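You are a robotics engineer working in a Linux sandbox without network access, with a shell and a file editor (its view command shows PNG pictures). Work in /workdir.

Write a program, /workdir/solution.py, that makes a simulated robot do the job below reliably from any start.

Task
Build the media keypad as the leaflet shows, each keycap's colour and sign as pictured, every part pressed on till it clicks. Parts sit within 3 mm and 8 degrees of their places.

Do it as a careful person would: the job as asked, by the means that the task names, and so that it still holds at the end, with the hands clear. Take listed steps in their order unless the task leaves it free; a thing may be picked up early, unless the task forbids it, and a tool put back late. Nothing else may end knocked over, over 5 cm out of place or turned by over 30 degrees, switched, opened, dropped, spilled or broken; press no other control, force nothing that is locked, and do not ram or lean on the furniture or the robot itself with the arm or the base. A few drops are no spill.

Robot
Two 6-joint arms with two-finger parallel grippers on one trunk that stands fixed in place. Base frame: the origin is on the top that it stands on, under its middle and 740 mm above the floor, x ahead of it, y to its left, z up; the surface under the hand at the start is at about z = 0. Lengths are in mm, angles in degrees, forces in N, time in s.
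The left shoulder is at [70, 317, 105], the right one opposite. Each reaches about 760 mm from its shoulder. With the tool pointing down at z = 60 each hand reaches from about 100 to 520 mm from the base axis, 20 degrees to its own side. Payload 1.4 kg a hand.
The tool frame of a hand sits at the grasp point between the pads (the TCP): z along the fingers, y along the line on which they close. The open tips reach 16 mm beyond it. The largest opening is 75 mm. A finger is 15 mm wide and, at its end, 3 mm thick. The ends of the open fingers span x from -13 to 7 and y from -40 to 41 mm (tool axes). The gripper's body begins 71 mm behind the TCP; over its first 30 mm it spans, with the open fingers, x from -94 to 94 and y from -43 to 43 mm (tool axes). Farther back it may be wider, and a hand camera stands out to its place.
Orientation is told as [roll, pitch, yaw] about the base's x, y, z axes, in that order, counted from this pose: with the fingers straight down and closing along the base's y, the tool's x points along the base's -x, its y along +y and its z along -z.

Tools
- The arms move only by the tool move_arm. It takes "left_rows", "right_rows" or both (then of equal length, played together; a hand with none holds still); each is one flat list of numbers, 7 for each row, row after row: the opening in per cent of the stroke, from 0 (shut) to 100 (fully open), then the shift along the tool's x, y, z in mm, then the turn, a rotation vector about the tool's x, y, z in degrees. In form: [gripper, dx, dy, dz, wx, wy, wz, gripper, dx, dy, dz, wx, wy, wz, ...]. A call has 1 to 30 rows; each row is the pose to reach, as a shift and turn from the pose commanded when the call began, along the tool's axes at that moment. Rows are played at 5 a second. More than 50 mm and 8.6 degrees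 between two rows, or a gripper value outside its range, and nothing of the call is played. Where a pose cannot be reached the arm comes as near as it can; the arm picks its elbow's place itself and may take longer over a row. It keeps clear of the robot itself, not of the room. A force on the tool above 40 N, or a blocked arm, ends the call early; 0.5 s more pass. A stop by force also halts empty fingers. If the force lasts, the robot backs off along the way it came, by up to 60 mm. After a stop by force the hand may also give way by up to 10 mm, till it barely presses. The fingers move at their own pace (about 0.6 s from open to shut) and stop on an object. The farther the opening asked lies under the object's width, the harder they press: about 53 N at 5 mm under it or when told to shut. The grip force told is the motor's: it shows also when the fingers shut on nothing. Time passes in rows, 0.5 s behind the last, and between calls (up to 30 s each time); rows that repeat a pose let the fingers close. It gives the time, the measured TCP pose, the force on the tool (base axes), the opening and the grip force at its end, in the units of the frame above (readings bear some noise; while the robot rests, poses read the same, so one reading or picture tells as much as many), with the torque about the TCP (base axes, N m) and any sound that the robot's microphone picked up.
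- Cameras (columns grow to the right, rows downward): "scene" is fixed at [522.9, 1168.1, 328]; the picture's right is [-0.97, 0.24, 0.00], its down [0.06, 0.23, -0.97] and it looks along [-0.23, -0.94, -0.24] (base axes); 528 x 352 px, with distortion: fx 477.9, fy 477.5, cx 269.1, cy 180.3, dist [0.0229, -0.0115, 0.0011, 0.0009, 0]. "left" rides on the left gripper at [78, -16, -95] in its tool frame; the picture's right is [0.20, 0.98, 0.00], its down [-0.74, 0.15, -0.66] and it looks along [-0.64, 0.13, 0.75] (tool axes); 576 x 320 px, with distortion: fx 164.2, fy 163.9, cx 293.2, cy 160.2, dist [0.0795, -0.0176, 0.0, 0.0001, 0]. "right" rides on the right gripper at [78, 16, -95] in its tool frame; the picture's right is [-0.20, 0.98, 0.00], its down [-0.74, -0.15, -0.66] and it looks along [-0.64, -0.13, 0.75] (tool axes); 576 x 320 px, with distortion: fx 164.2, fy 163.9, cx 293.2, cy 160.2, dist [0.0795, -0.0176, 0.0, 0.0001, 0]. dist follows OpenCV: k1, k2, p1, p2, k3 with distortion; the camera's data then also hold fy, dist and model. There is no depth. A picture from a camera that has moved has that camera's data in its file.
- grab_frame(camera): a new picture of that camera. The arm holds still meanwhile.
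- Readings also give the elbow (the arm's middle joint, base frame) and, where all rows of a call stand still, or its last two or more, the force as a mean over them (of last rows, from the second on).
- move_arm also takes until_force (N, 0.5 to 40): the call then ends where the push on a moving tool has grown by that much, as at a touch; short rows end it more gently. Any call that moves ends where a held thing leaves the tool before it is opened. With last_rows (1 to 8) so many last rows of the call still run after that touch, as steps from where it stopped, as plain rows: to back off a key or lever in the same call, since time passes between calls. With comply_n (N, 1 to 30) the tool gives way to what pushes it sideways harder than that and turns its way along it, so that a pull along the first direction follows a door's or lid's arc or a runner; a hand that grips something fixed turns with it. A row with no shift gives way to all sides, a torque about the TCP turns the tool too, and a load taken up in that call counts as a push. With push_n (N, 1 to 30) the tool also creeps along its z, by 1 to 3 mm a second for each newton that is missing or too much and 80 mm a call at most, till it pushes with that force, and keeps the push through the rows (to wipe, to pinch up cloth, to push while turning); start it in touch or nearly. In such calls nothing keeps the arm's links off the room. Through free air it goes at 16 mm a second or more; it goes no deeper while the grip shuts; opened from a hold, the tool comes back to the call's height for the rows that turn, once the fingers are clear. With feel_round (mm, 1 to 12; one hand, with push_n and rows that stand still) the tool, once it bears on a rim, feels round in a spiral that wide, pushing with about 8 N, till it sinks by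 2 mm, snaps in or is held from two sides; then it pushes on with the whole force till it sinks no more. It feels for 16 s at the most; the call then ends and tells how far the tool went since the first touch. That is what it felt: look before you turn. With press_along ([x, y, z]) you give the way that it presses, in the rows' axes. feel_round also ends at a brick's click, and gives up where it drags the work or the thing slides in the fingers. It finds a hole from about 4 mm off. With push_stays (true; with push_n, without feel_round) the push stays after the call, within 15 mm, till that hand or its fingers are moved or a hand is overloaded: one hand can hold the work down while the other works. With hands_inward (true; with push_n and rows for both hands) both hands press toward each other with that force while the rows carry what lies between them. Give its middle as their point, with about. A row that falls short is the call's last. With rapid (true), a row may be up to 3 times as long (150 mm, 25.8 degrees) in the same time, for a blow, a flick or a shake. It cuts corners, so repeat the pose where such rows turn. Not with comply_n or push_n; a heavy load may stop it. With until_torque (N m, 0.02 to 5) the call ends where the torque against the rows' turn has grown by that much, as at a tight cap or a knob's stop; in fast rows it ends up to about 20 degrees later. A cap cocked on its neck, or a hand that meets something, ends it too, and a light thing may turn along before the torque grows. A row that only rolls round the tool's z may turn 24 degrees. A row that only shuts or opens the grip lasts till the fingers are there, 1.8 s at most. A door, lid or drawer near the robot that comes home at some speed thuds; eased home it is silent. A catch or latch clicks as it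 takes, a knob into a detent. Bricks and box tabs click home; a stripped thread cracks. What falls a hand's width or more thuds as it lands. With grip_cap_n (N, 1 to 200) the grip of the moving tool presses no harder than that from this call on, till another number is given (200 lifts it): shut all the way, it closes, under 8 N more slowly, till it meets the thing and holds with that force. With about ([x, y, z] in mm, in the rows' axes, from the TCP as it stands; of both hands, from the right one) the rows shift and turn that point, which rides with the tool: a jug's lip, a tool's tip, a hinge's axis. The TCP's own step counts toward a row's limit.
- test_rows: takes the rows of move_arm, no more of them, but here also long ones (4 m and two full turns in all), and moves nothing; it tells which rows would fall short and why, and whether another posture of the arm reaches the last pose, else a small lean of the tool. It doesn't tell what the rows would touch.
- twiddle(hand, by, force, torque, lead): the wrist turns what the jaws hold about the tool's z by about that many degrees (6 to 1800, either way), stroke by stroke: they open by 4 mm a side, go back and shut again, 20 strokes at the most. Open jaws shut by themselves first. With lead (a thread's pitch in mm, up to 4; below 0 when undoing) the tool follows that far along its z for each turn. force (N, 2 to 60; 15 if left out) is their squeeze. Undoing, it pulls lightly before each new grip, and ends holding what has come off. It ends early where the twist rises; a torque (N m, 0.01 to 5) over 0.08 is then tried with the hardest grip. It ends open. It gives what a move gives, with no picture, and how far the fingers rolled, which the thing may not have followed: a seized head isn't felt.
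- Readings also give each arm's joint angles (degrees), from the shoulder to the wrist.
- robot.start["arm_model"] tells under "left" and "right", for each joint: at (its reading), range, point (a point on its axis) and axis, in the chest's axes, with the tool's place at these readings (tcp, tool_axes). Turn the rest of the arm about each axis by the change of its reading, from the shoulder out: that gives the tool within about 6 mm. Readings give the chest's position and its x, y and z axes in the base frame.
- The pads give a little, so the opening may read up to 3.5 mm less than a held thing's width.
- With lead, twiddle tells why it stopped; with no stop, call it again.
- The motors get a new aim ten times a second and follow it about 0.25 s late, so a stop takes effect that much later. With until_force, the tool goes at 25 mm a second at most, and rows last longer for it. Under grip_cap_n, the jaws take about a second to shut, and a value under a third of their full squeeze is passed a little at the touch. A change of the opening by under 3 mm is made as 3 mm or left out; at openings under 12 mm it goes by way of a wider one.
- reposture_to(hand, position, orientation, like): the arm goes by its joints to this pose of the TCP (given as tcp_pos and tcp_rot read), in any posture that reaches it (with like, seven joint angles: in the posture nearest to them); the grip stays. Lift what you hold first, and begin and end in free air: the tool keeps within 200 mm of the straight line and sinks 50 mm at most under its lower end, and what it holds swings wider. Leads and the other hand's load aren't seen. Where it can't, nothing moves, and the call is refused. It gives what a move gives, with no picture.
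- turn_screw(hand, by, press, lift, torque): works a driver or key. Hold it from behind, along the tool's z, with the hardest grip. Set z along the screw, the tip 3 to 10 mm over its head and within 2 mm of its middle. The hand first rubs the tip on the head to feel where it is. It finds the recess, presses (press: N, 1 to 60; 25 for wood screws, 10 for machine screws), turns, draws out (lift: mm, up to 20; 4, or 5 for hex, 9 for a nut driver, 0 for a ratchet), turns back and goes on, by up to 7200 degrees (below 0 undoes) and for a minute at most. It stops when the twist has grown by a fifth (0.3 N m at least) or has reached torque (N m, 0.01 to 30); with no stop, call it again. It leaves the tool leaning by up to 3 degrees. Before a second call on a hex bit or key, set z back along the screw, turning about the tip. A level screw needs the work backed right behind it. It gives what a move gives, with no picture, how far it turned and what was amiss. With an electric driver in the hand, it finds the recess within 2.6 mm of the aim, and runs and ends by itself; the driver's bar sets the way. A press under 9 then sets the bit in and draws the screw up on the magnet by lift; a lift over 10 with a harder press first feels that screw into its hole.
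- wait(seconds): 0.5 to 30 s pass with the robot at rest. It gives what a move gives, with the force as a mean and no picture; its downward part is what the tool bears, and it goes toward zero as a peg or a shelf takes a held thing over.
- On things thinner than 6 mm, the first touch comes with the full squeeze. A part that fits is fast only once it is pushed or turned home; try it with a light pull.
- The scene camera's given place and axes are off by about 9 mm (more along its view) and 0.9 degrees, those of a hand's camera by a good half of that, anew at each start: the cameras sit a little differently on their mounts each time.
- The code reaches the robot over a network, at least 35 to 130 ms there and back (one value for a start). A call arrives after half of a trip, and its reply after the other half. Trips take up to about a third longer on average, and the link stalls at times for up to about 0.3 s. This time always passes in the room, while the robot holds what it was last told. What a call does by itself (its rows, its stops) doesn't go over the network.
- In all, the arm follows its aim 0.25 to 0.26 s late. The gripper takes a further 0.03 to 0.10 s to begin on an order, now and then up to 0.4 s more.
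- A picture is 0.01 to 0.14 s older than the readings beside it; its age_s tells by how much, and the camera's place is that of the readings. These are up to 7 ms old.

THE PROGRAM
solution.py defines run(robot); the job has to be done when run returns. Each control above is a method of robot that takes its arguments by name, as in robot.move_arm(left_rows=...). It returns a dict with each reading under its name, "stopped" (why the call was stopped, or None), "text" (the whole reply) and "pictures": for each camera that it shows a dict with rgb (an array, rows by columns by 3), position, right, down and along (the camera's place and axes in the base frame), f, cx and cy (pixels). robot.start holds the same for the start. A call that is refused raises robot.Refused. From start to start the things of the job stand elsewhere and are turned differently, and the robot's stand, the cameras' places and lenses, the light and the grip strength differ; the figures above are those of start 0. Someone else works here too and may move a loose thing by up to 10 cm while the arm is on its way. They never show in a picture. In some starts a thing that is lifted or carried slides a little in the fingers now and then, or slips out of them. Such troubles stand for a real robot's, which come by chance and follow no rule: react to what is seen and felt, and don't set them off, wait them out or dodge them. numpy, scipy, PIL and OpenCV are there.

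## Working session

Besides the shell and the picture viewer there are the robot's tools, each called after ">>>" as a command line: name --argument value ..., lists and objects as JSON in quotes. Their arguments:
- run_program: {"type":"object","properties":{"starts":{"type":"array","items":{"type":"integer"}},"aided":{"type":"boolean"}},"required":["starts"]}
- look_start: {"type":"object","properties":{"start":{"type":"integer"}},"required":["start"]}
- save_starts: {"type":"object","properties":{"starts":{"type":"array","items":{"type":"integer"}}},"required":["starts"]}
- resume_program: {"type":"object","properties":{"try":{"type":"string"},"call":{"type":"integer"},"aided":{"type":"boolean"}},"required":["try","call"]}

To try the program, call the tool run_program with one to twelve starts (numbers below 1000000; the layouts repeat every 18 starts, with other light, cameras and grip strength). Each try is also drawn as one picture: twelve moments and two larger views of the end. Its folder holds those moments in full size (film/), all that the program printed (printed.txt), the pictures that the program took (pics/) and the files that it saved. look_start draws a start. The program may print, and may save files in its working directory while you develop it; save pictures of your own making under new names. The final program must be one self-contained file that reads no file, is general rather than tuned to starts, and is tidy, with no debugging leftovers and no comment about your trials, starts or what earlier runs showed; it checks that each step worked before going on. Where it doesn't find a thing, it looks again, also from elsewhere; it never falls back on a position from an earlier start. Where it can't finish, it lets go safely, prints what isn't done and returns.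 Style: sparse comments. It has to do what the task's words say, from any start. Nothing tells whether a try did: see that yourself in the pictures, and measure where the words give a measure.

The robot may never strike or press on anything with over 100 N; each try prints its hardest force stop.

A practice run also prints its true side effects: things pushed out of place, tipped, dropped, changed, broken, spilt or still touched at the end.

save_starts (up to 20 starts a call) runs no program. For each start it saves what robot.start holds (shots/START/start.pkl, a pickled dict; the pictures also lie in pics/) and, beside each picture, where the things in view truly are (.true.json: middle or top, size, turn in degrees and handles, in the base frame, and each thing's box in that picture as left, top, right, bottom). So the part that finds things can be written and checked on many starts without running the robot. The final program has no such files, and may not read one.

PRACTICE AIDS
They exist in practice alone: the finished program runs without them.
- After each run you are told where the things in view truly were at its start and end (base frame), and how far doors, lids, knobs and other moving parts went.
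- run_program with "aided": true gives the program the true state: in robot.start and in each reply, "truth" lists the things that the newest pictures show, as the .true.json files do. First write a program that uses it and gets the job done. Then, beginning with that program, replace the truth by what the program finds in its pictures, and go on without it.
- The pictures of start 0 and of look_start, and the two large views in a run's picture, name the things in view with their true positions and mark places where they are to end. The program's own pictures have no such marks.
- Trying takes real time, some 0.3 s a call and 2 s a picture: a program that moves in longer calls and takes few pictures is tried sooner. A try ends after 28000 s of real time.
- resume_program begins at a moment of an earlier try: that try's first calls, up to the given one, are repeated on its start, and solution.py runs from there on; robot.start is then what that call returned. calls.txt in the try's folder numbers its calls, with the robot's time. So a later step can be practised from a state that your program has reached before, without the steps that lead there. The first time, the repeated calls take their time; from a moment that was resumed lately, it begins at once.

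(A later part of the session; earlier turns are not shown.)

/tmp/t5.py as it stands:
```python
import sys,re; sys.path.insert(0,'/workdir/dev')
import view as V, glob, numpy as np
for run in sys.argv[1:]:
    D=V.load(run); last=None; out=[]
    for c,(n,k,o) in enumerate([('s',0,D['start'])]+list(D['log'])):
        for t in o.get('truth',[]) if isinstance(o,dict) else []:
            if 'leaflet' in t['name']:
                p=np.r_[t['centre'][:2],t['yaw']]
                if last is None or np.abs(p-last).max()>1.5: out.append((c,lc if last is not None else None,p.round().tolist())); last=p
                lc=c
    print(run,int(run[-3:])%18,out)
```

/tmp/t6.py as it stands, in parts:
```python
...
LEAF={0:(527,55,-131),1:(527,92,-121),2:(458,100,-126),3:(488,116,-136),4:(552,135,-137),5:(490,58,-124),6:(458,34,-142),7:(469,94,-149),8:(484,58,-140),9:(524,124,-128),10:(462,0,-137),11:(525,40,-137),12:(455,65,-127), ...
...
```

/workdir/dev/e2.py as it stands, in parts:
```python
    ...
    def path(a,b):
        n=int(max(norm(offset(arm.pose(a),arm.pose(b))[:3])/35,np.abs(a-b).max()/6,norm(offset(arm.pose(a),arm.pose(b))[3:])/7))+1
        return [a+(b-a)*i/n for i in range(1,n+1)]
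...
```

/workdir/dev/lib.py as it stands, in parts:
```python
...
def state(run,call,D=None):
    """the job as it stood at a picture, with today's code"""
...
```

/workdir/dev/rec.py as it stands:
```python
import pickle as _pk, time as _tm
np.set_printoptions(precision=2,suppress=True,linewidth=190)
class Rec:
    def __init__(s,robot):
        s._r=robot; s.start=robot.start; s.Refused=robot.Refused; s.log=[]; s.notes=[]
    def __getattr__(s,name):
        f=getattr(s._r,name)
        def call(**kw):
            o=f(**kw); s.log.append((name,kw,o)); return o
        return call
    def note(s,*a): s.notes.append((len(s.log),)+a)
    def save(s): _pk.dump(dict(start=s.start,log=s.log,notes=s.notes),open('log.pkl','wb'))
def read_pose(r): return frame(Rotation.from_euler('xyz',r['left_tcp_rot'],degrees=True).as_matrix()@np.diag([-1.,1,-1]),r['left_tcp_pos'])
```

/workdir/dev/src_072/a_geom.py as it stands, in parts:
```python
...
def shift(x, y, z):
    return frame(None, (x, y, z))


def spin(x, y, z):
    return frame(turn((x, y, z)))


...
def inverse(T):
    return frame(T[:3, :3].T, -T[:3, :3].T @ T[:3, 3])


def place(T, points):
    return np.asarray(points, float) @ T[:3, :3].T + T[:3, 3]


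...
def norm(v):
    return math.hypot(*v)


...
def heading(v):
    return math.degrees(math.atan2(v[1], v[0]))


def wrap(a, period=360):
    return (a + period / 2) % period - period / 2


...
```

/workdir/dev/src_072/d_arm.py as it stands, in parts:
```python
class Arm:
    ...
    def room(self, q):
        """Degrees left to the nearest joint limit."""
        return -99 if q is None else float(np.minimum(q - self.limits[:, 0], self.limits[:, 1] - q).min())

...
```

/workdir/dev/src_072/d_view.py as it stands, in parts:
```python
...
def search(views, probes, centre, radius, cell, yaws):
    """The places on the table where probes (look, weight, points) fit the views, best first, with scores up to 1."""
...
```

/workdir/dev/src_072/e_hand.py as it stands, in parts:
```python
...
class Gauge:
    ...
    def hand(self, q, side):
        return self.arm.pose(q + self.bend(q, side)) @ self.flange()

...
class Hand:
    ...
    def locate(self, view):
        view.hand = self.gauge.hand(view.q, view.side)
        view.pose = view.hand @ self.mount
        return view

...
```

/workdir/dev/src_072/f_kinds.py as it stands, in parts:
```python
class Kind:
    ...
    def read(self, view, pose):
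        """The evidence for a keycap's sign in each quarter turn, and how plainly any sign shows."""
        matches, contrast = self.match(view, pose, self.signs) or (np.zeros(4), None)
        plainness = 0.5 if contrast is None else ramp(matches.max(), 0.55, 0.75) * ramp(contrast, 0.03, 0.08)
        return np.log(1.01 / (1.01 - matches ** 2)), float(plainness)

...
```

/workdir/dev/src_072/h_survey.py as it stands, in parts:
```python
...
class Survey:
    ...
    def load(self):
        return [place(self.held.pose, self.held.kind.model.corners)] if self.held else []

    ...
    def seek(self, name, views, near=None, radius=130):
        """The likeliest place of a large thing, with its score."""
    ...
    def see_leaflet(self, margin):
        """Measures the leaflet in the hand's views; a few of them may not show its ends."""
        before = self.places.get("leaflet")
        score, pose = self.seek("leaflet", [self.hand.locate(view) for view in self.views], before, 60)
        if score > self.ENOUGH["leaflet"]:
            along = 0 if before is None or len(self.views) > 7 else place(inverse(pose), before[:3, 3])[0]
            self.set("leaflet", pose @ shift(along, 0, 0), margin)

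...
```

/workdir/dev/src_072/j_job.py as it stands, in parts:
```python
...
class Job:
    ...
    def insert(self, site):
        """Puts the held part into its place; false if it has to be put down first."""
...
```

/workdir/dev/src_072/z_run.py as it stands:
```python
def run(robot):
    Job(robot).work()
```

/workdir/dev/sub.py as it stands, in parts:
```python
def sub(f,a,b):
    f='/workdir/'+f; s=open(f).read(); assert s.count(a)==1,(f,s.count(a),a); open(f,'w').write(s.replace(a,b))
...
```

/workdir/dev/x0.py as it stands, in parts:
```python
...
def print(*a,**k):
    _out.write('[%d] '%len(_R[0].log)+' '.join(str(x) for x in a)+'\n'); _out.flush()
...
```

View /workdir/dev/v.png

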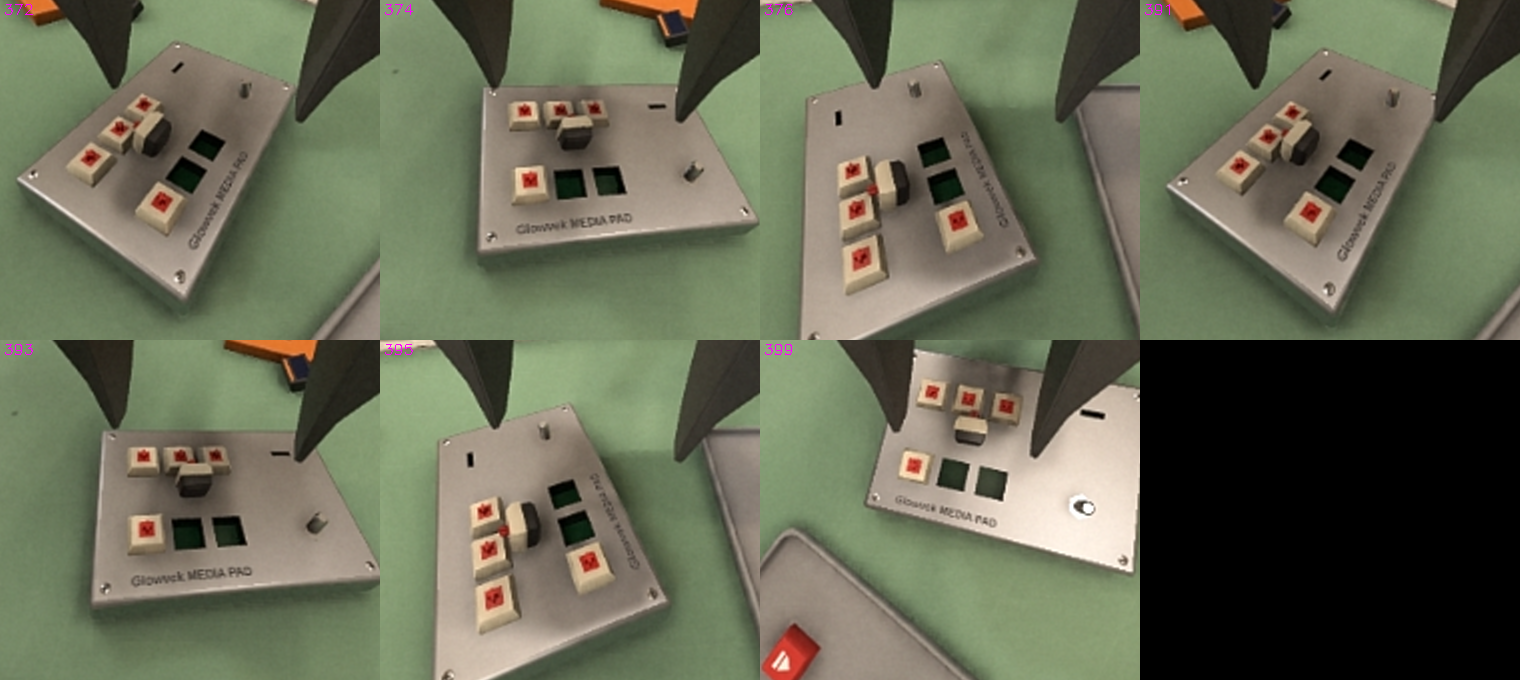

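```bash
cd /workdir && cat src/h_survey.py && cat /tmp/t6.py | head -40
```

```text
class Stuck(Exception):
    """A step could not be done."""


class Survey:
    """Finds the things on the table, and gauges the arm on the case and the holder."""

    HEIGHTS = {"case": CASE_HEIGHT, "holder": HOLDER_HEIGHT}
    ENOUGH = {"case": 0.5, "holder": 0.6, "tray": 0.68, "leaflet": 0.45}

    def __init__(self, robot):
        self.robot, self.hand = robot, Hand(robot)
        self.room = Room(self.hand)
        self.scene = View(robot.start["pictures"]["scene"])
        self.views, self.places, self.seated, self.mistaken = [], {}, [], []
        self.held, self.dropped = None, False
        self.probes = {"case": case_probes(), "holder": holder_probes(), "tray": tray_probes(),
                       "leaflet": leaflet_probes()}
        self.grid = np.dstack(np.meshgrid(np.arange(0.0, 800, 5), np.arange(0.0, 800, 5), [0], indexing="ij"))
        self.green = np.zeros(self.grid.shape[:2], np.float32)

    @property
    def load(self):
        return [place(self.held.pose, self.held.kind.model.corners)] if self.held else []

    def look(self):
        view = self.hand.look()
        self.views = self.views[-11:] + [view]
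        near = np.linalg.norm(self.grid - view.pose[:3, 3], axis=2) < 420
        self.green = np.maximum(self.green, near * view.sample(view.looks["table"] * view.valid, self.grid))
        return view

    def look_at(self, point, distance, yaw=0, pitch=10, beyond=20):
        pose = self.room.lookout(np.asarray(point, float), distance, yaw, pitch, beyond, self.load)
        if pose is not None:
            self.room.travel(pose, self.load)
        return self.look()

    def sweep(self, yaw=0):
        """Views of all the table within reach."""
        for reach, headings in ((220, (60, 15, -30, -70)), (400, (-15, 15, 45)), (560, (40, 15))):
            for towards in headings:
                yield self.look_at(self.room.arm.root + turn(Z * (towards + yaw / 5)) @ X * reach, 100, yaw)

    def seek(self, name, views, near=None, radius=130):
        """The likeliest place of a large thing, with its score."""
        centre, radius = (self.room.arm.root, 700) if near is None else (near[:3, 3], radius)
        yaws = np.arange(0, 360 if name in ("case", "leaflet") else 180, 4)
        if name in self.hand.gauge.marks:
            yaws = heading(self.places[name][:3, 0]) + np.arange(-44, 45, 4)
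        elif name == "leaflet" and near is not None:
            yaws = heading(near[:3, 0]) + np.arange(-8, 9, 4)
        _, rough = next(search(views, self.probes[name], centre, radius, 5.0, yaws))
        return self.adjust(name, views, rough, 12)

    def adjust(self, name, views, pose, radius):
        yaws = heading(pose[:3, 0]) + np.arange(-5, 5.1)
        return next(search(views, self.probes[name], pose[:3, 3], radius, 1.5, yaws))

    def set(self, name, pose, margin=14):
        self.places[name] = pose = level(pose, self.HEIGHTS.get(name, 0)) if name != "case" else pose
        foot = level(pose, 0)
        if name == "leaflet":
            half = 200 + margin
            self.room.tall[name] = Block(foot @ leaflet_face(), (-half, 0, -120), (half, 297, 0), margin)
            self.room.low[name] = [Block(foot, (-210, -96, 0), (210, 96, 3))]
        elif name == "tray":
            self.room.low[name] = [Block(foot, (-115, -65, 0), (115, 65, TRAY_FLOOR))]
            self.room.low[name] += [Block(foot, (x - w, y - d, 0), (x + w, y + d, 9)) for x, y, w, d in (
                (113, 0, 3, 65), (-113, 0, 3, 65), (0, 63, 115, 3), (0, -63, 115, 3))]
        elif name == "holder":
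            self.room.low[name] = [Block(foot, (-102, -50, 0), (102, 50, HOLDER_HEIGHT))]
        else:
            self.room.low[name] = [Block(foot, (-64, -44, 0), (64, 44, CASE_HEIGHT)),
                                   Block(foot @ shift(*SHAFT, 0), (-3, -3, 0), (3, 3, 28.5))]
            self.room.low[name] += [prism(place(pose @ site.pose, site.kind.model.corners)) for site in self.seated]

    def seat(self, site):
        """Notes that a part is home."""
        self.seated.append(site)
        self.probes["case"] = case_probes(min(len(self.seated), 6))
        self.set("case", self.places["case"])
        self.room.parts = [part for part in self.room.parts if self.room.floor(part.centre) < CASE_HEIGHT]

    def guesses(self, name):
        if name in self.places:
            yield self.places[name]
        scene = View(self.robot.grab_frame(camera="scene")["pictures"]["scene"], self.scene.lens)
        for views in itertools.chain([[scene], [self.hand.locate(view) for view in self.views]], zip(self.sweep())):
            score, pose = self.seek(name, views) if views else (0, None)
            if score > 0.7 * self.ENOUGH[name]:
                yield pose

    def find(self, name):
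        """Sees a large thing from the hand: where it was last seen, else anywhere."""
        for pose in self.guesses(name):
            for _ in range(3):
                view = self.look_at(pose[:3, 3], *((70, 0, 10, 20) if name == "case" else (100, 0, 15, 0)))
                score, found = self.seek(name, [view], pose)
                if score < 0.7 * self.ENOUGH[name]:
                    break
                if score > self.ENOUGH[name] and norm(offset(found, pose)[:2]) < 50:
                    self.set(name, level(found, self.HEIGHTS.get(name, 0)))
                    return view
                pose = found
        raise Stuck(f"the {name} is not to be seen")

    def fit(self, name, view, pose, slack, plan=((2, 10), (1, 10)), prior=None):
        """The case's or the holder's pose near a guess, with what lies on them left out."""
        view = copy.copy(view)
        if self.held:
            view.hide(self.held.kind.model.pieces, view.hand @ self.held.pose, 2)
        if name == "holder":
            other = cv2.morphologyEx(np.uint8(view.looks["other"] > 0.5), cv2.MORPH_OPEN, np.ones((5, 5), np.uint8))
            view.valid = view.valid * (1 - cv2.dilate(other, np.ones((7, 7), np.uint8)))
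        model = holder_model() if name == "holder" else case_model(sum((site.pieces for site in self.seated), []))
        prior = level(pose, self.HEIGHTS[name]) if prior is None else prior
        return Fit(model, [view], pose if pose[2, 3] else prior, slack, plan, prior, place(prior, model.corners))

    def sights(self, name, view):
        """The poses that a view allows for the case or the holder."""
        score, rough = self.adjust(name, [view], self.places[name], 40)
        if score < 0.8 * self.ENOUGH[name]:
            return []
        starts = [rough, self.places[name]] + [rough @ shift(aside, 0, 0) for aside in (7, -7) if name == "holder"]
        fits = []
        for flip in (0, 180) if name == "holder" else (0,):
            flat = [self.fit(name, view, start @ spin(0, 0, flip), (8, 8, 0.5, 0.04, 0.04, 3), ((2, 10),))
                    for start in starts]
            flat.sort(key=lambda fit: fit.cost / fit.area)
            fits += [self.fit(name, view, fit.pose, (8, 3), ((1, 14),)) for fit in flat[:2]]
        return [Sight(name, self.HEIGHTS[name], view, fit) for fit in fits]

    def calibrate(self, name, needed, shots):
        """Lets the gauge learn from views of the case or the holder, till enough of them agree."""
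        before, views = self.hand.gauge, []
        for shot in (None, *shots):
            view = self.look_at(self.places[name][:3, 3], *shot) if shot else self.find(name)
            views.append(self.sights(name, view))
            self.hand.gauge, count = before.agreed(views)
            for known in self.hand.gauge.marks:
                self.set(known, self.hand.gauge.mark(known))
            if not shot:
                self.see_leaflet(28)
            if count >= needed:
                return

    def track(self, name, view, same_height=False):
        """Follows a large thing in a view; false if it is not where it was."""
        before = self.places[name]
        score, rough = self.adjust(name, [view], before, 9)
        if score < 0.8 * self.ENOUGH[name]:
            return False
        slack = (4, 4, 0.4, 0.15, 0.15, 2) if name == "case" else (3, 3, 0.1, 0.05, 0.05, 1)
        starts = before, nudge(before, offset(rough, before) * (1, 1, 0, 0, 0, 1))
        fits = [self.fit(name, view, start, (4, 4, 0.01, 0.005, 0.005, 2), prior=start) if same_height
                else self.fit(name, view, start, slack) for start in starts]
        self.set(name, min(fits, key=lambda fit: fit.cost / fit.area).pose)
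        return True

    def see_leaflet(self, margin):
        """Measures the leaflet in the hand's views; a few of them may not show its ends."""
        before = self.places.get("leaflet")
        score, pose = self.seek("leaflet", [self.hand.locate(view) for view in self.views], before, 60)
        if score > self.ENOUGH["leaflet"]:
            along = 0 if before is None or len(self.views) > 7 else place(inverse(pose), before[:3, 3])[0]
            self.set("leaflet", pose @ shift(along, 0, 0), margin)

    def begin(self):
        for name in self.probes:
            score, pose = self.seek(name, [self.scene])
            if score > 0.8 * self.ENOUGH[name]:
                self.set(name, level(pose, self.HEIGHTS.get(name, 0)), 50)
        self.calibrate("case", 4, ((60, 70, 0, 35), (60, -70, 10, 35), (45, 0, -10, 30), (80, 35, 20, 20),
                                   (50, -35, 0, 30)))
        self.calibrate("holder", 3, ((70, -60, 25, 20), (70, 60, 25, 20), (90, 0, 20, -20), (80, -30, 30, 0)))
        self.find("tray")
        self.see_leaflet(14)
        for view in self.views[-4:]:
            self.notice(self.hand.locate(view), KINDS)

    def cleared(self, view):
        """The view without the case; after a drop, only without what belongs on it."""
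        view, case, count = copy.copy(view), self.places["case"], len(self.seated)
        view.discount_cloth()
        body = [Piece([oblong(-CASE_HEIGHT, 128, 88), oblong(0, 128, 88)], "mask")]
        if not self.dropped:
            view.hide(sum((site.pieces for site in self.seated), body), case, 1)
            return view
        valid, colour = view.valid, SITES[count].kind.name.split()[0]
        view.hide(sum((site.pieces for site in self.seated if site.at != SITES[count].at), []), case, 1)
        if colour in ("blue", "green", "purple", "yellow"):
            own = cv2.morphologyEx(np.uint8(view.looks[colour] > 0.5), cv2.MORPH_CLOSE, np.ones((11, 11), np.uint8))
            view.valid = np.where(own, valid, view.valid)
        holes = [Piece([oblong(0, 16, at=at)], "hole") for at in HOLES[count:]]
        holes.append(Piece([oblong(0, 14, 6, SLOT)], "hole"))
        tray = [Piece([oblong(0, 230, 130), oblong(9, 230, 130)], "mask")]
        darkest = 0.5 if SITES[count].kind is DISPLAY else 0.33
        plate = view.discount_metal(view.outline(body, case), view.outline(holes, case), darkest)
        view.discount_metal(view.outline(tray, self.places["tray"]), 0, darkest)
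        view.looks["case"] = plate
        return view

    def plausible(self, view, spot, kind):
        eye = view.pose[:3, 3]
        return (norm(spot - eye) < 300 and norm((spot - self.room.arm.root)[:2]) > (130 if kind is DISPLAY else 95)
                and view.shows(spot + (circle(0, 1.6 * kind.radius) + circle(0, 5))) > (0.6 if self.dropped else 0.8)
                and gap(self.room.tall.values(), np.linspace(eye, spot, 12)[3:]) > 0
                and all(part.kind is not kind or norm((spot - part.centre)[:2]) > 16 for part in self.mistaken))

    def convincing(self, part):
        """The knob has to match less well where neither a loose keycap nor the holder could pass for it."""
        alone = len(self.seated) == len(SITES) - 1 and self.room.low["holder"][0].gap([part.centre]) > 15
        return part.merit > part.kind.enough - 0.17 * alone

    def notice(self, view, kinds, centre=None, radius=170):
        """Renews the list of loose parts from a view."""
        centre = view.beneath(view.lens.centre - (0, 40), 9) if centre is None else centre
        view, eye, found = self.cleared(view), view.pose[:3, 3], []
        for kind in kinds:
            hits = itertools.takewhile(lambda hit: hit[0] > 0.25, search([view], kind.probes, centre, radius, 2.5, [0]))
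            spots = (pose[:3, 3] + 9 * Z for _, pose in hits)
            for spot in itertools.islice((spot for spot in spots if self.plausible(view, spot, kind)), 10):
                floors = self.room.floors(kind, eye, spot)
                found.append(Sighting(kind, self.room.unhidden(view, spot), spot, floors, self.dropped))
        found = sorted(filter(self.convincing, found), key=lambda part: -part.merit)
        old = [part for part in self.room.parts if not (
            part.kind in kinds and np.abs(part.centre - centre)[:2].max() < radius - 8
            and norm(part.centre - eye) < 210 and self.plausible(view, part.centre, part.kind))]
        self.room.parts = []
        for part in found + old:
            if all(norm((part.centre - other.centre)[:2]) > (part.kind.radius + other.kind.radius) / 2
                   for other in self.room.parts):
                self.room.parts.append(part)
        return [part for part in found if part in self.room.parts]


import sys,re,glob,numpy as np
LEAF={0:(527,55,-131),1:(527,92,-121),2:(458,100,-126),3:(488,116,-136),4:(552,135,-137),5:(490,58,-124),6:(458,34,-142),7:(469,94,-149),8:(484,58,-140),9:(524,124,-128),10:(462,0,-137),11:(525,40,-137),12:(455,65,-127),13:(516,120,-130),14:(505,91,-120),15:(488,28,-132),16:(479,-12,-134),17:(547,119,-130)}
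if __name__=='__main__':
  n=0
  for d in sorted(glob.glob('/workdir/runs/0[3-7]*/out.txt')):
    s=int(re.search(r'start(\d+)',d).group(1)); t=open(d,errors='ignore').read()
    if 'survey {' not in t: continue
    m=re.search(r"'leaflet': '\[([-\d]+) ([-\d]+) ([-\d]+)\]'",t); n+=1
    if not m: print(d[14:26],s%18,'none'); continue
    e=np.array(list(map(float,m.groups())))-LEAF[s%18]
    if np.hypot(*e[:2])>30 or abs(e[2])>6: print(d[14:26],s%18,e)
  print(n)
```

```bash
cd /workdir && cat dev/lib.py && cat /tmp/t7.py && ls runs | tail -30
```

```text
import os; os.environ["OPENBLAS_NUM_THREADS"]="1"
import sys,pickle,time
sys.path.insert(0,'/workdir/dev')
import view as V
for f in ('a_geom','b_models','c_fit','d_arm','d_view','e_hand','f_kinds','f_things','g_room','h_survey','i_plan','j_job'): exec(open(f'/workdir/src/{f}.py').read(),globals())
np.set_printoptions(precision=2,suppress=True,linewidth=170)
cv2.setNumThreads(1)
_l={}

class PView:
    def __init__(s,pic,pose=None):
        k=(pic['f'],pic['cx']); 
        if k not in _l: _l[k]=Lens(pic)
        s.lens=_l[k]; s.rgb=pic['rgb'].astype(np.float32)
        s.pose=frame(squared(np.c_[pic['right'],pic['down'],pic['along']]),pic['position']) if pose is None else pose
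        s.valid=np.ones(s.lens.shape,np.float32); s.ground=s.valid.copy(); s.light=1.0
    def pixels(s,P): return s.lens.project(place(inverse(s.pose),P))
def toolT(r): return frame(Rotation.from_euler('xyz',r['left_tcp_rot'],degrees=True).as_matrix()@np.diag([-1.,1,-1]),r['left_tcp_pos'])
def show(fit,k=4,i=0):
    p=fit.patches[i]; m,w,dr,_,_=p.compare(fit.pose)
    im=np.hstack([p.rgb,dr*(0.3+0.7*w[...,None]),128+2*m*w[...,None]]).clip(0,255).astype(np.uint8)
    return cv2.resize(im[::-1,::-1],None,fx=k,fy=k,interpolation=cv2.INTER_NEAREST)
def calibrate(build,g,groups,poses,free,rounds=5,soft=30,sig=1.0,rot=0.05,every=3,P0=None):
    """groups: list of lists of views sharing one pose; build(g) or build(g,view)"""
    g=np.array(g,float); g0=g.copy(); poses=list(poses); n=len(free); P0=P0 or list(poses)
    B=(lambda g,k:build(g,k)) if build.__code__.co_argcount==2 else (lambda g,k:build(g))
    for it in range(rounds):
        S=np.eye(n)/sig**2; b=(g0-g)[free]/sig**2; tot=0; back=[]
        for k,vs in enumerate(groups):
            H=np.zeros((n+6,n+6)); r=np.zeros(n+6)
            for v in vs:
                m=B(g,v); ms=[]
                for j in free:
                    gg=g.copy(); gg[j]+=0.1; ms.append(B(gg,v))
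                p=Patch(v,m,poses[k],7); e,w,_,_,cl=p.compare(poses[k]); use=(w>0)&(cl<0.995)
                J=[]
                for mm in ms:
                    p.model=mm; J.append((e-p.compare(poses[k])[0])[use]/0.1)
                p.model=m
                for j in range(6):
                    h=0.1 if j<3 else 0.1*57/m.radius
                    J.append((e-p.compare(nudge(poses[k],np.eye(6)[j]*h))[0])[use]/h)
                J=np.stack(J,-1); er=(e[use]**2).sum(1)/soft**2; W=1/(1+er)/NOISE**2
                JW=(J*W[:,None,None]).reshape(-1,n+6); H+=JW.T@J.reshape(-1,n+6); r+=JW.T@e[use].ravel(); tot+=np.log1p(er).sum()
            K=np.diag([.05]*3+[rot]*3); r[n:]+=K@offset(P0[k],poses[k])
            Hi=np.linalg.inv(H[n:,n:]+K); S+=H[:n,:n]-H[:n,n:]@Hi@H[n:,:n]; b+=r[:n]-H[:n,n:]@Hi@r[n:]; back.append((Hi,H[n:,:n],r[n:]))
        d=np.linalg.solve(S+0.5*np.eye(n),b)*1.3; g[free]+=d
        poses=[nudge(T,Hi@(1.3*r-Hc@d)) for T,(Hi,Hc,r) in zip(poses,back)]
        if it%every==0 or it==rounds-1: print(it,round(tot),g,flush=True)
    print('sd',np.sqrt(np.diag(np.linalg.inv(S))))
    return g,poses
def wire(v,m,T,k=4):
    im=cv2.resize(v.rgb.astype(np.uint8),None,fx=k,fy=k,interpolation=cv2.INTER_CUBIC)
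    for p in m.pieces:
        u=(v.pixels(place(T,p.points))+.5)*k-.5
        for a,b in p.edges: cv2.line(im,tuple(u[a].astype(int)),tuple(u[b].astype(int)),(255,0,0) if p.paints[0]!='mask' else (0,0,255))
    return im[::-1,::-1]
exec(open('/workdir/dev/rec.py').read())
LAY=pickle.load(open('/workdir/dev/layouts.pkl','rb'))
def tr(s,name,z=0): return [shift(o[1],o[2],z)@spin(0,0,o[4]) for o in LAY[s%18] if o[0]==name]
DOWN=spin(0,180,0); BIG=((8,6),(4,6),(2,5),(1,8))
class Replay:
    Refused=KeyError
    """walks a log, keeping a Hand's state"""
    def __init__(s,run):
        s.D=V.load(run); s.start=s.D['start']; s.h=Hand(s); s.i=0; s.tags={n[0]:n[1:] for n in s.D['notes']}
    def grab_frame(s,camera): return s.D['log'][s.i][2]
    def __iter__(s):
        for s.i,(n,k,o) in enumerate(s.D['log']):
            if n=='grab_frame':
                if 'left' in o['pictures']: yield s.i+1,s.tags.get(s.i+1,(None,))[0]
            elif 'left_tcp_pos' in o: s.h.note(o,s.h.q)
def repose(h,v):
    v.hand=h.gauge.hand(v.q,v.side); v.pose=v.hand@h.mount; return v
import glob
def TL(s):
    return LAY[s%18]
def surveyed(run):
    """Survey with all logged views; gauge learnt from case and holder; M maps truth to gauge frame"""
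    R=Replay(run); s=int(run.split('start')[1]); S=Survey(R); R.h=S.hand; S.truth={}; S.calls=[]
    for n,t in (('case','keypad case'),('holder','switch holder')): S.set(n,(tr(s,t) or [S.seek(n,[S.scene])])[0] if n=='case' else HOLD(s,R),50)
    for c,tag in R:
        v=S.look(); v.call=c; k=len(S.views)
        for t in R.D['log'][c-1][2].get('truth',[]):
            if k<14: S.truth.setdefault(t['name'],{})[tuple(np.round(np.array(t['centre'])/12))]=t
        if k<=4: S.measure('case',case_model(),CASE_HEIGHT,v)
        elif k<=7:
            if 'holder' not in S.gauge.marks:
                p=S.places['holder']; S.set('holder',p if abs(wrap(heading(p[:3,0])+135))<90 else p@spin(0,0,180))
            S.measure('holder',holder_model(),12,v)
    for v in S.views: S.hand.locate(v)
    S.M=level(S.gauge.mark('case')@inverse(tr(s,'keypad case',CASE_HEIGHT)[0]),0); S.s=s; S.run=run
    S.truth={k:list(v.values()) for k,v in S.truth.items()}
    return S
RUNS=[d.split('/')[-1] for d in sorted(glob.glob('/workdir/runs/01[67]_*'))]

def HOLD(s,R):
    for n,k,o in R.D['log']:
        for t in o.get('truth',[]):
            if t['name']=='switch holder': return shift(*t['centre'][:2],0)@spin(0,0,t['yaw'])
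class Halt(BaseException): pass
def rerun(run,upto):
    """runs the try's own program against its log, up to a call; gives its namespace and job"""
    D=V.load(run); ns={}; cwd=os.getcwd(); os.makedirs('/tmp/rr',exist_ok=True); os.chdir('/tmp/rr')
    exec(open(f'/workdir/runs/{run}/solution.py').read(),ns)
    class Fake:
        start=D['start']; Refused=Exception; i=0
        def __getattr__(s,name):
            def call(**k):
                if Fake.i>=upto: raise Halt
                Fake.i+=1; assert D['log'][Fake.i-1][0]==name,(Fake.i,name); return D['log'][Fake.i-1][2]
            return call
    try: ns['run'](Fake())
    except Halt: pass
    os.chdir(cwd); return ns,ns['_R'][0].job
def state(run,call,D=None):
    """the job as it stood at a picture, with today's code"""
    R=Replay.__new__(Replay); R.D=D or V.load(run); R.start=R.D['start']; J=Job(R); S=J.survey
    st=[n[2] for n in R.D['notes'] if n[1]=='state' and n[0]==call][0]; h=S.hand
    h.gauge.state,h.gauge.spread,h.gauge.marks=st['gauge']; h.mount=st['mount']; h.q,h.side,h.width=st['q'],st['side'],st['width']; h.balance=st['balance']
    S.seated=SITES[:0]+[s for s in SITES if s.name in st['seated']]; S.probes['case']=case_probes(min(len(S.seated),6)); S.green=st.get('green',S.green)
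    for n,p in st['places'].items(): S.set(n,p)
    K={k.name:k for k in KINDS}
    S.room.parts=[Part(K[n],p) for n,p in st['parts']]
    if st['held']: S.held=Held(K[st['held'][0]],st['held'][1])
    h.stay=lambda *a,**k: True
    R.i=call-1; v=S.look(); v.truth=R.D['log'][call-1][2].get('truth',[]); return J,v
import sys; sys.path.insert(0,'/workdir/dev'); sys.path.insert(0,'/tmp')
from lib import *
from t6 import LEAF
D=V.load('069_start355'); v=View(D['start']['pictures']['scene']); im=v.rgb.astype(np.uint8).copy()
pr=leaflet_probes(); print(v.pose[:3,3])
for T,col in ((shift(*LEAF[13][:2],0)@spin(0,0,LEAF[13][2]),(255,0,0)),(shift(500,-283,0)@spin(0,0,-135),(0,0,255))):
    for _,_,P in pr:
        for u in v.pixels(place(T,np.array(P,float))): cv2.circle(im,tuple(np.int32(u)),1,col,-1)
    print(next(search([v],pr,T[:3,3],30,2.5,heading(T[:3,0])+np.arange(-8,9,2)))[0])
im2=np.hstack([im,np.uint8(np.dstack([v.looks['paper'],v.looks['table'],v.valid*0])*255)])
cv2.imwrite('/workdir/dev/v.png',im2[...,::-1])
067_start347
067_start348
068_start349
068_start350
068_start351
068_start352
068_start353
068_start354
068_start355
069_start355
069_start356
069_start357
069_start358
069_start359
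069_start360
069_start361
069_start362
070_start361
070_start363
070_start364
070_start365
070_start366
070_start367
071_start361
072_start368
072_start369
072_start370
072_start371
072_start372
072_start373
```

```bash
cd /workdir && python - <<'E'
import re
t=open('/tmp/t7.py').read().replace("from t6 import LEAF","exec(open('/tmp/t6.py').read().split('if __name__')[0])")
open('/tmp/t7.py','w').write(t)
E
python /tmp/t7.py; grep -n "def leaflet_probes" -A22 src/*.py; grep -n "^def search" -A45 src/*.py; grep -n "see_leaflet\|\"leaflet\"" src/*.py
```

```text
[-409.8    1.1  721.5]
0.49912142753601074
0.5148005485534668
src/f_things.py:27:def leaflet_probes():
src/f_things.py-28-    def face(xs, ys):
src/f_things.py-29-        return place(leaflet_face(), [(x, y, 0) for x in xs for y in ys])
src/f_things.py-30-
src/f_things.py-31-    foot, low, high = np.linspace(-200, 200, 11), (6, 22, 42, 68), (100, 160, 220, 280)
src/f_things.py-32-    return [("table", -1, face(foot, [7])), ("table", 1, [(x, -105, 0) for x in foot]),
src/f_things.py-33-            ("table", -1, face((-203, 203), low)), ("table", 1, face((-217, 217), low)),
src/f_things.py-34-            ("paper", 0.7, face((-203, 203), high)), ("paper", -0.7, face((-218, 218), high))]
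src/f_things.py-35-
src/f_things.py-36-
src/d_view.py:108:def search(views, probes, centre, radius, cell, yaws):
src/d_view.py-109-    """The places on the table where probes (look, weight, points) fit the views, best first, with scores up to 1."""
src/d_view.py-110-    pad = int(max(np.linalg.norm(np.array(points)[:, :2], axis=1).max() for _, _, points in probes) / cell) + 2
src/d_view.py-111-    half = int(radius / cell)
src/d_view.py-112-    steps = np.arange(-half - pad, half + pad + 1) * cell
src/d_view.py-113-    x, y = np.meshgrid(centre[0] + steps, centre[1] + steps, indexing="ij")
src/d_view.py-114-    maps, seen, taps = {}, {}, []
src/d_view.py-115-    for look, weight, points in probes:
src/d_view.py-116-        for point in points:
src/d_view.py-117-            z = round(point[2])
src/d_view.py-118-            if (look, z) not in maps:
src/d_view.py-119-                grid = np.dstack([x, y, np.full_like(x, z)])
src/d_view.py-120-                if z not in seen:
src/d_view.py-121-                    seen[z] = sum(v.sample(v.valid, grid) for v in views)
src/d_view.py-122-                total = sum(v.sample((2 * v.looks[look] - 1) * v.valid, grid) for v in views)
src/d_view.py-123-                maps[look, z] = blur(total / np.maximum(seen[z], 1), 0.5), np.minimum(seen[z], 1)
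src/d_view.py-124-            taps.append((*maps[look, z], weight / len(points), point))
src/d_view.py-125-    size, spots = 2 * half + 1, np.array([tap[3] for tap in taps])
src/d_view.py-126-    scores, whole = np.zeros((len(yaws), size, size), np.float32), sum(abs(weight) for _, weight, _ in probes)
src/d_view.py-127-    for score, yaw in zip(scores, yaws):
src/d_view.py-128-        shown = np.zeros_like(score)
src/d_view.py-129-        cells = np.round(place(spin(0, 0, yaw), spots) / cell).astype(int) + pad
src/d_view.py-130-        for (image, mask, weight, _), (i, j, _) in zip(taps, cells):
src/d_view.py-131-            score += weight * image[i:i + size, j:j + size]
src/d_view.py-132-            shown += abs(weight) * mask[i:i + size, j:j + size]
src/d_view.py-133-        score /= 0.25 * whole + 0.75 * np.maximum(shown, 0.3 * whole)
src/d_view.py-134-    near = int(14 / cell)
src/d_view.py-135-    while True:
src/d_view.py-136-        k, i, j = np.unravel_index(scores.argmax(), scores.shape)
src/d_view.py-137-        yield float(scores[k, i, j]), shift(x[i + pad, 0], y[0, j + pad], 0) @ spin(0, 0, yaws[k])
src/d_view.py-138-        scores[:, max(i - near, 0):i + near + 1, max(j - near, 0):j + near + 1] = -1
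src/d_view.py-139-
src/d_view.py-140-
src/h_survey.py:9:    ENOUGH = {"case": 0.5, "holder": 0.6, "tray": 0.68, "leaflet": 0.45}
src/h_survey.py:18:                       "leaflet": leaflet_probes()}
src/h_survey.py:48:        yaws = np.arange(0, 360 if name in ("case", "leaflet") else 180, 4)
src/h_survey.py:51:        elif name == "leaflet" and near is not None:
src/h_survey.py:63:        if name == "leaflet":
src/h_survey.py:144:                self.see_leaflet(28)
src/h_survey.py:161:    def see_leaflet(self, margin):
src/h_survey.py:163:        before = self.places.get("leaflet")
src/h_survey.py:164:        score, pose = self.seek("leaflet", [self.hand.locate(view) for view in self.views], before, 60)
src/h_survey.py:165:        if score > self.ENOUGH["leaflet"]:
src/h_survey.py:167:            self.set("leaflet", pose @ shift(along, 0, 0), margin)
src/h_survey.py:178:        self.see_leaflet(14)
```

View /workdir/dev/v.png

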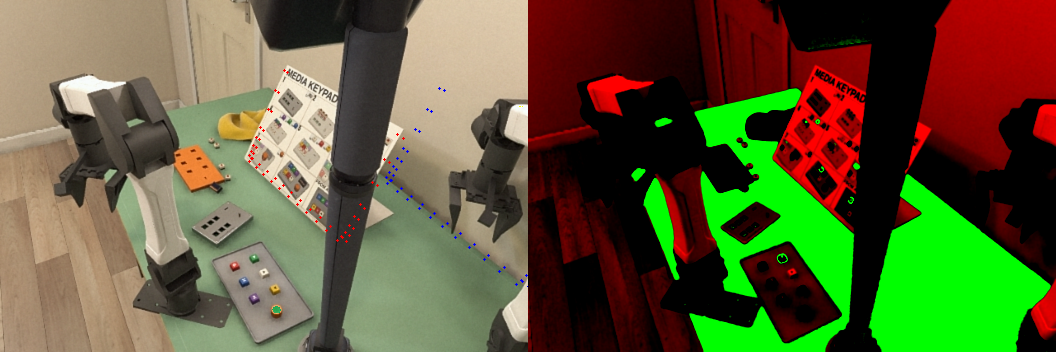

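```bash
cd /workdir && nproc && cat > /tmp/u1.py <<'E'
import sys; sys.path.insert(0,'/workdir/dev')
from lib import *
exec(open('/tmp/t6.py').read().split('if __name__')[0])
from multiprocessing import Pool
def one(run):
    try:
        s=int(run.split('start')[1]); D=V.load(run)
        calls=[n[0] for n in D['notes'] if n[1]=='state']
        sts={n[0]:n[2] for n in D['notes'] if n[1]=='state'}
        first=[c for c in calls if not sts[c]['parts']][:12]
        vs=[]
        for c in first:
            J,v=state(run,c,D); vs.append(v)
        S=J.survey; vs=[S.hand.locate(v) for v in vs]
        out=[run,s%18,len(vs)]
        for name,views in (('scene',[S.scene]),('1',vs[:1]),('1+s',vs[:1]+[S.scene]),('5',vs[:5]),('all',vs),('all+s',vs+[S.scene])):
            t=time.time(); sc,p=S.seek('leaflet',views); T=shift(*LEAF[s%18][:2],0)@spin(0,0,LEAF[s%18][2])
            e=place(inverse(T),p[:3,3]); out.append('%s %.2f (%4.0f %4.0f %4.0f)'%(name,sc,e[0],e[1],wrap(heading(p[:3,0])-LEAF[s%18][2])))
        out.append('%.1fs'%(time.time()-t))
        return out
    except Exception as e: return [run,repr(e)]
runs=[d.split('/')[-1] for d in sorted(glob.glob('/workdir/runs/069_*')+glob.glob('/workdir/runs/070_*')+glob.glob('/workdir/runs/06[3-5]_*'))]
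with Pool(4) as P:
    for o in P.imap(one,runs): print(*o,flush=True)
E
timeout 200 python /tmp/u1.py
```

```text
2
063_start335 11 9 scene 0.70 ( -40   -6    1) 1 0.64 (-552 -709 -178) 1+s 0.68 ( -41   -7    1) 5 0.69 ( -12  -11    2) all 0.75 (  -8  -13    1) all+s 0.64 ( -41   -7    1) 11.7s
064_start335 11 9 scene 0.70 ( -40   -6    1) 1 0.63 (-544 -706 -178) 1+s 0.68 ( -41   -7    1) 5 0.72 ( -10   -9    4) all 0.77 (  -8  -11    3) all+s 0.64 ( -41   -7    1) 11.4s
065_start336 12 8 scene 0.48 (  31   42   -1) 1 0.74 (  -7    6    4) 1+s 0.44 (  56   20    8) 5 0.77 (  -9    3    1) all 0.82 (  -7   -1    0) all+s 0.58 (  -7    1    0) 10.1s
065_start337 13 8 scene 0.59 (  -7   19   -1) 1 0.66 ( -18   -1    2) 1+s 0.52 (  -9   16   -1) 5 0.69 (  -4   -0    0) all 0.74 (  -2   -0    1) all+s 0.48 ( -10    7    1) 10.3s
065_start338 14 9 scene 0.51 (  16   27   -0) 1 0.67 (  -0   -2    2) 1+s 0.45 (  63   26    2) 5 0.78 (  -3   -3   -0) all 0.83 (  -4   -4    1) all+s 0.50 (  -5   -3   -0) 11.7s
065_start339 15 8 scene 0.99 (  -6    4    0) 1 0.66 (   6   -9    0) 1+s 0.95 (  -4   -0    1) 5 0.76 (   4   -7    0) all 0.77 (   5  -10    0) all+s 0.83 (  -5   -2    1) 10.8s
065_start340 16 8 scene 0.72 (   4    1    0) 1 0.63 (-584 -654 -179) 1+s 0.71 (   5    2    0) 5 0.65 ( -11    9    2) all 0.72 (  -9    7    3) all+s 0.72 (   0   -1    0) 10.6s
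065_start341 17 10 scene 0.57 (  74   31    1) 1 0.75 ( -10    0    0) 1+s 0.43 (  74   30    1) 5 0.81 (   1   -3    1) all 0.80 (   1   -3    1) all+s 0.56 (   3   -5    0) 14.2s
069_start355 13 8 scene 0.52 ( 319  247   -5) 1 0.68 (-211 -581  177) 1+s 0.50 ( 316  254   -5) 5 0.72 (  -4    2    1) all 0.74 (  -3   -1    0) all+s 0.50 ( 316  254   -5) 9.5s
069_start356 14 8 scene 0.55 (  42   26    1) 1 0.67 (-448 -514  168) 1+s 0.46 (  42   26    1) 5 0.75 ( -10   -1   -2) all 0.73 ( -10   -1   -0) all+s 0.40 ( 334 -415    1) 10.2s
069_start357 15 12 scene 0.58 ( -52  -40    1) 1 0.63 (-606 -620  177) 1+s 0.49 ( -62  -41   -2) 5 0.77 (  12   -9    1) all 0.78 (   9   -8    1) all+s 0.48 (-579 -620  176) 15.0s
069_start358 16 8 scene 0.68 ( -32  -11    0) 1 0.73 (-469 -653 -179) 1+s 0.60 ( -31   -9    0) 5 0.72 (  -5    3    1) all 0.72 ( -11   11    3) all+s 0.54 ( -27   -6    0) 11.8s
069_start359 17 8 scene 0.62 ( -25   11    1) 1 0.62 (-500 -584  177) 1+s 0.60 ( -28    9    1) 5 0.76 (  -2    3    1) all 0.82 (  -1   -3    0) all+s 0.54 ( -10   13    5) 10.6s
069_start360 0 11 scene 0.93 (  -8   15    1) 1 0.72 (-447 -628 -180) 1+s 0.88 (  -8   12    1) 5 0.75 ( -17   -4   -2) all 0.83 ( -16   -1    2) all+s 0.67 ( -12    8    2) 14.0s
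069_start361 1 9 scene 0.76 (   7   33   -0) 1 0.70 ( -17   -9    1) 1+s 0.61 (   8   33   -0) 5 0.76 ( -14  -12   -1) all 0.81 ( -11  -13    1) all+s 0.53 (-631 -509  170) 11.7s
069_start362 2 8 scene 0.94 ( -12  -16   -1) 1 0.70 (  -9    2   -3) 1+s 0.75 ( -11  -14   -3) 5 0.77 (  -6    6   -1) all 0.79 (  -6    6   -1) all+s 0.75 (  -6    6   -1) 10.3s
```

```bash
cd /workdir && cat > /tmp/u2.py <<'E'
import sys; sys.path.insert(0,'/workdir/dev')
from lib import *
exec(open('/tmp/t6.py').read().split('if __name__')[0])
from multiprocessing import Pool
def one(run):
    try:
        s=int(run.split('start')[1]); D=V.load(run)
        calls=[n[0] for n in D['notes'] if n[1]=='state']
        sts={n[0]:n[2] for n in D['notes'] if n[1]=='state'}
        first=[c for c in calls if not sts[c]['parts']][:12]
        vs=[]
        for c in first:
            J,v=state(run,c,D); vs.append(v)
        S=J.survey; vs=[S.hand.locate(v) for v in vs]
        out=[run,s%18,len(vs)]; _,g=S.seek('leaflet',[S.scene]);T=shift(*LEAF[s%18][:2],0)@spin(0,0,LEAF[s%18][2])
        for name,views in (('1',vs[:1]),('5',vs[:5]),('all',vs)):
            sc,p=S.seek('leaflet',views,g,60); out.append('| %s local %.2f'%(name,sc))
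            if name!='1':
              for sc,p in search(views,S.probes['leaflet'],S.room.arm.root,700,5.0,np.arange(0,360,4)):
                if norm((p[:3,3]-T[:3,3])[:2])>220 or abs(wrap(heading(p[:3,0])-LEAF[s%18][2]))>30: break
              out.append('false %.2f'%sc)
        return out
    except Exception as e: return [run,repr(e)]
runs=[d.split('/')[-1] for d in sorted(glob.glob('/workdir/runs/069_*')+glob.glob('/workdir/runs/070_*36[3-7]'))]
with Pool(2) as P:
    for o in P.imap(one,runs): print(*o,flush=True)
E
timeout 100 python /tmp/u2.py
```

```text
069_start355 13 8 | 1 local 0.10 | 5 local 0.10 false 0.58 | all local 0.10 false 0.58
069_start356 14 8 | 1 local 0.63 | 5 local 0.75 false 0.55 | all local 0.73 false 0.55
069_start357 15 12 | 1 local 0.49 | 5 local 0.77 false 0.56 | all local 0.78 false 0.58
069_start358 16 8 | 1 local 0.50 | 5 local 0.72 false 0.46 | all local 0.72 false 0.52
069_start359 17 8 | 1 local 0.63 | 5 local 0.76 false 0.64 | all local 0.82 false 0.64
069_start360 0 11 | 1 local 0.49 | 5 local 0.75 false 0.67 | all local 0.83 false 0.62
069_start361 1 9 | 1 local 0.70 | 5 local 0.76 false 0.52 | all local 0.81 false 0.54
069_start362 2 8 | 1 local 0.70 | 5 local 0.77 false 0.63 | all local 0.79 false 0.63
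070_start363 3 10 | 1 local 0.71 | 5 local 0.72 false 0.65 | all local 0.71 false 0.64
070_start364 4 11 | 1 local 0.64 | 5 local 0.72 false 0.52 | all local 0.72 false 0.57
070_start365 5 8 | 1 local 0.43 | 5 local 0.77 false 0.52 | all local 0.77 false 0.54
070_start366 6 8 | 1 local 0.41 | 5 local 0.74 false 0.67 | all local 0.76 false 0.64
070_start367 7 12 | 1 local 0.48 | 5 local 0.80 false 0.52 | all local 0.83 false 0.52
```

```bash
cd /workdir && python - <<'E'
import sys; sys.path.insert(0,'dev')
from sub import sub
sub('src/h_survey.py','''        before = self.places.get("leaflet")
        score, pose = self.seek("leaflet", [self.hand.locate(view) for view in self.views], before, 60)
''','''        before, views = self.places.get("leaflet"), [self.hand.locate(view) for view in self.views]
        score, pose = self.seek("leaflet", views, before, 60)
        if len(views) > 4 and score < 0.7:
            best, elsewhere = self.seek("leaflet", views)
            if best > score + 0.05:
                before, score, pose = None, best, elsewhere
''')
E
python dev/join.py && awk 'length>120' solution.py | wc -l && cp solution.py dev/final_073.py && rm -rf dev/src_073 && cp -r src dev/src_073 && diff dev/final_072.py solution.py; cat > /tmp/u3.py <<'E'
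import sys; sys.path.insert(0,'/workdir/dev')
from lib import *
run='069_start355'; D=V.load(run)
calls=[n[0] for n in D['notes'] if n[1]=='state']; sts={n[0]:n[2] for n in D['notes'] if n[1]=='state'}
vs=[]
for c in [c for c in calls if not sts[c]['parts']][:5]:
    J,v=state(run,c,D); vs.append(v)
S=J.survey; S.views=vs; print(S.places['leaflet'][:3,3]); t=time.time(); S.see_leaflet(28); print(S.places['leaflet'][:3,3],heading(S.places['leaflet'][:3,0]),time.time()-t)
E
python /tmp/u3.py
```

```text
0
1550,1551c1550,1555
<         before = self.places.get("leaflet")
<         score, pose = self.seek("leaflet", [self.hand.locate(view) for view in self.views], before, 60)
---
>         before, views = self.places.get("leaflet"), [self.hand.locate(view) for view in self.views]
>         score, pose = self.seek("leaflet", views, before, 60)
>         if len(views) > 4 and score < 0.7:
>             best, elsewhere = self.seek("leaflet", views)
>             if best > score + 0.05:
>                 before, score, pose = None, best, elsewhere
[ 500.  -283.4    0. ]
[515.  121.6   0. ] -131.0 3.875182628631592
```

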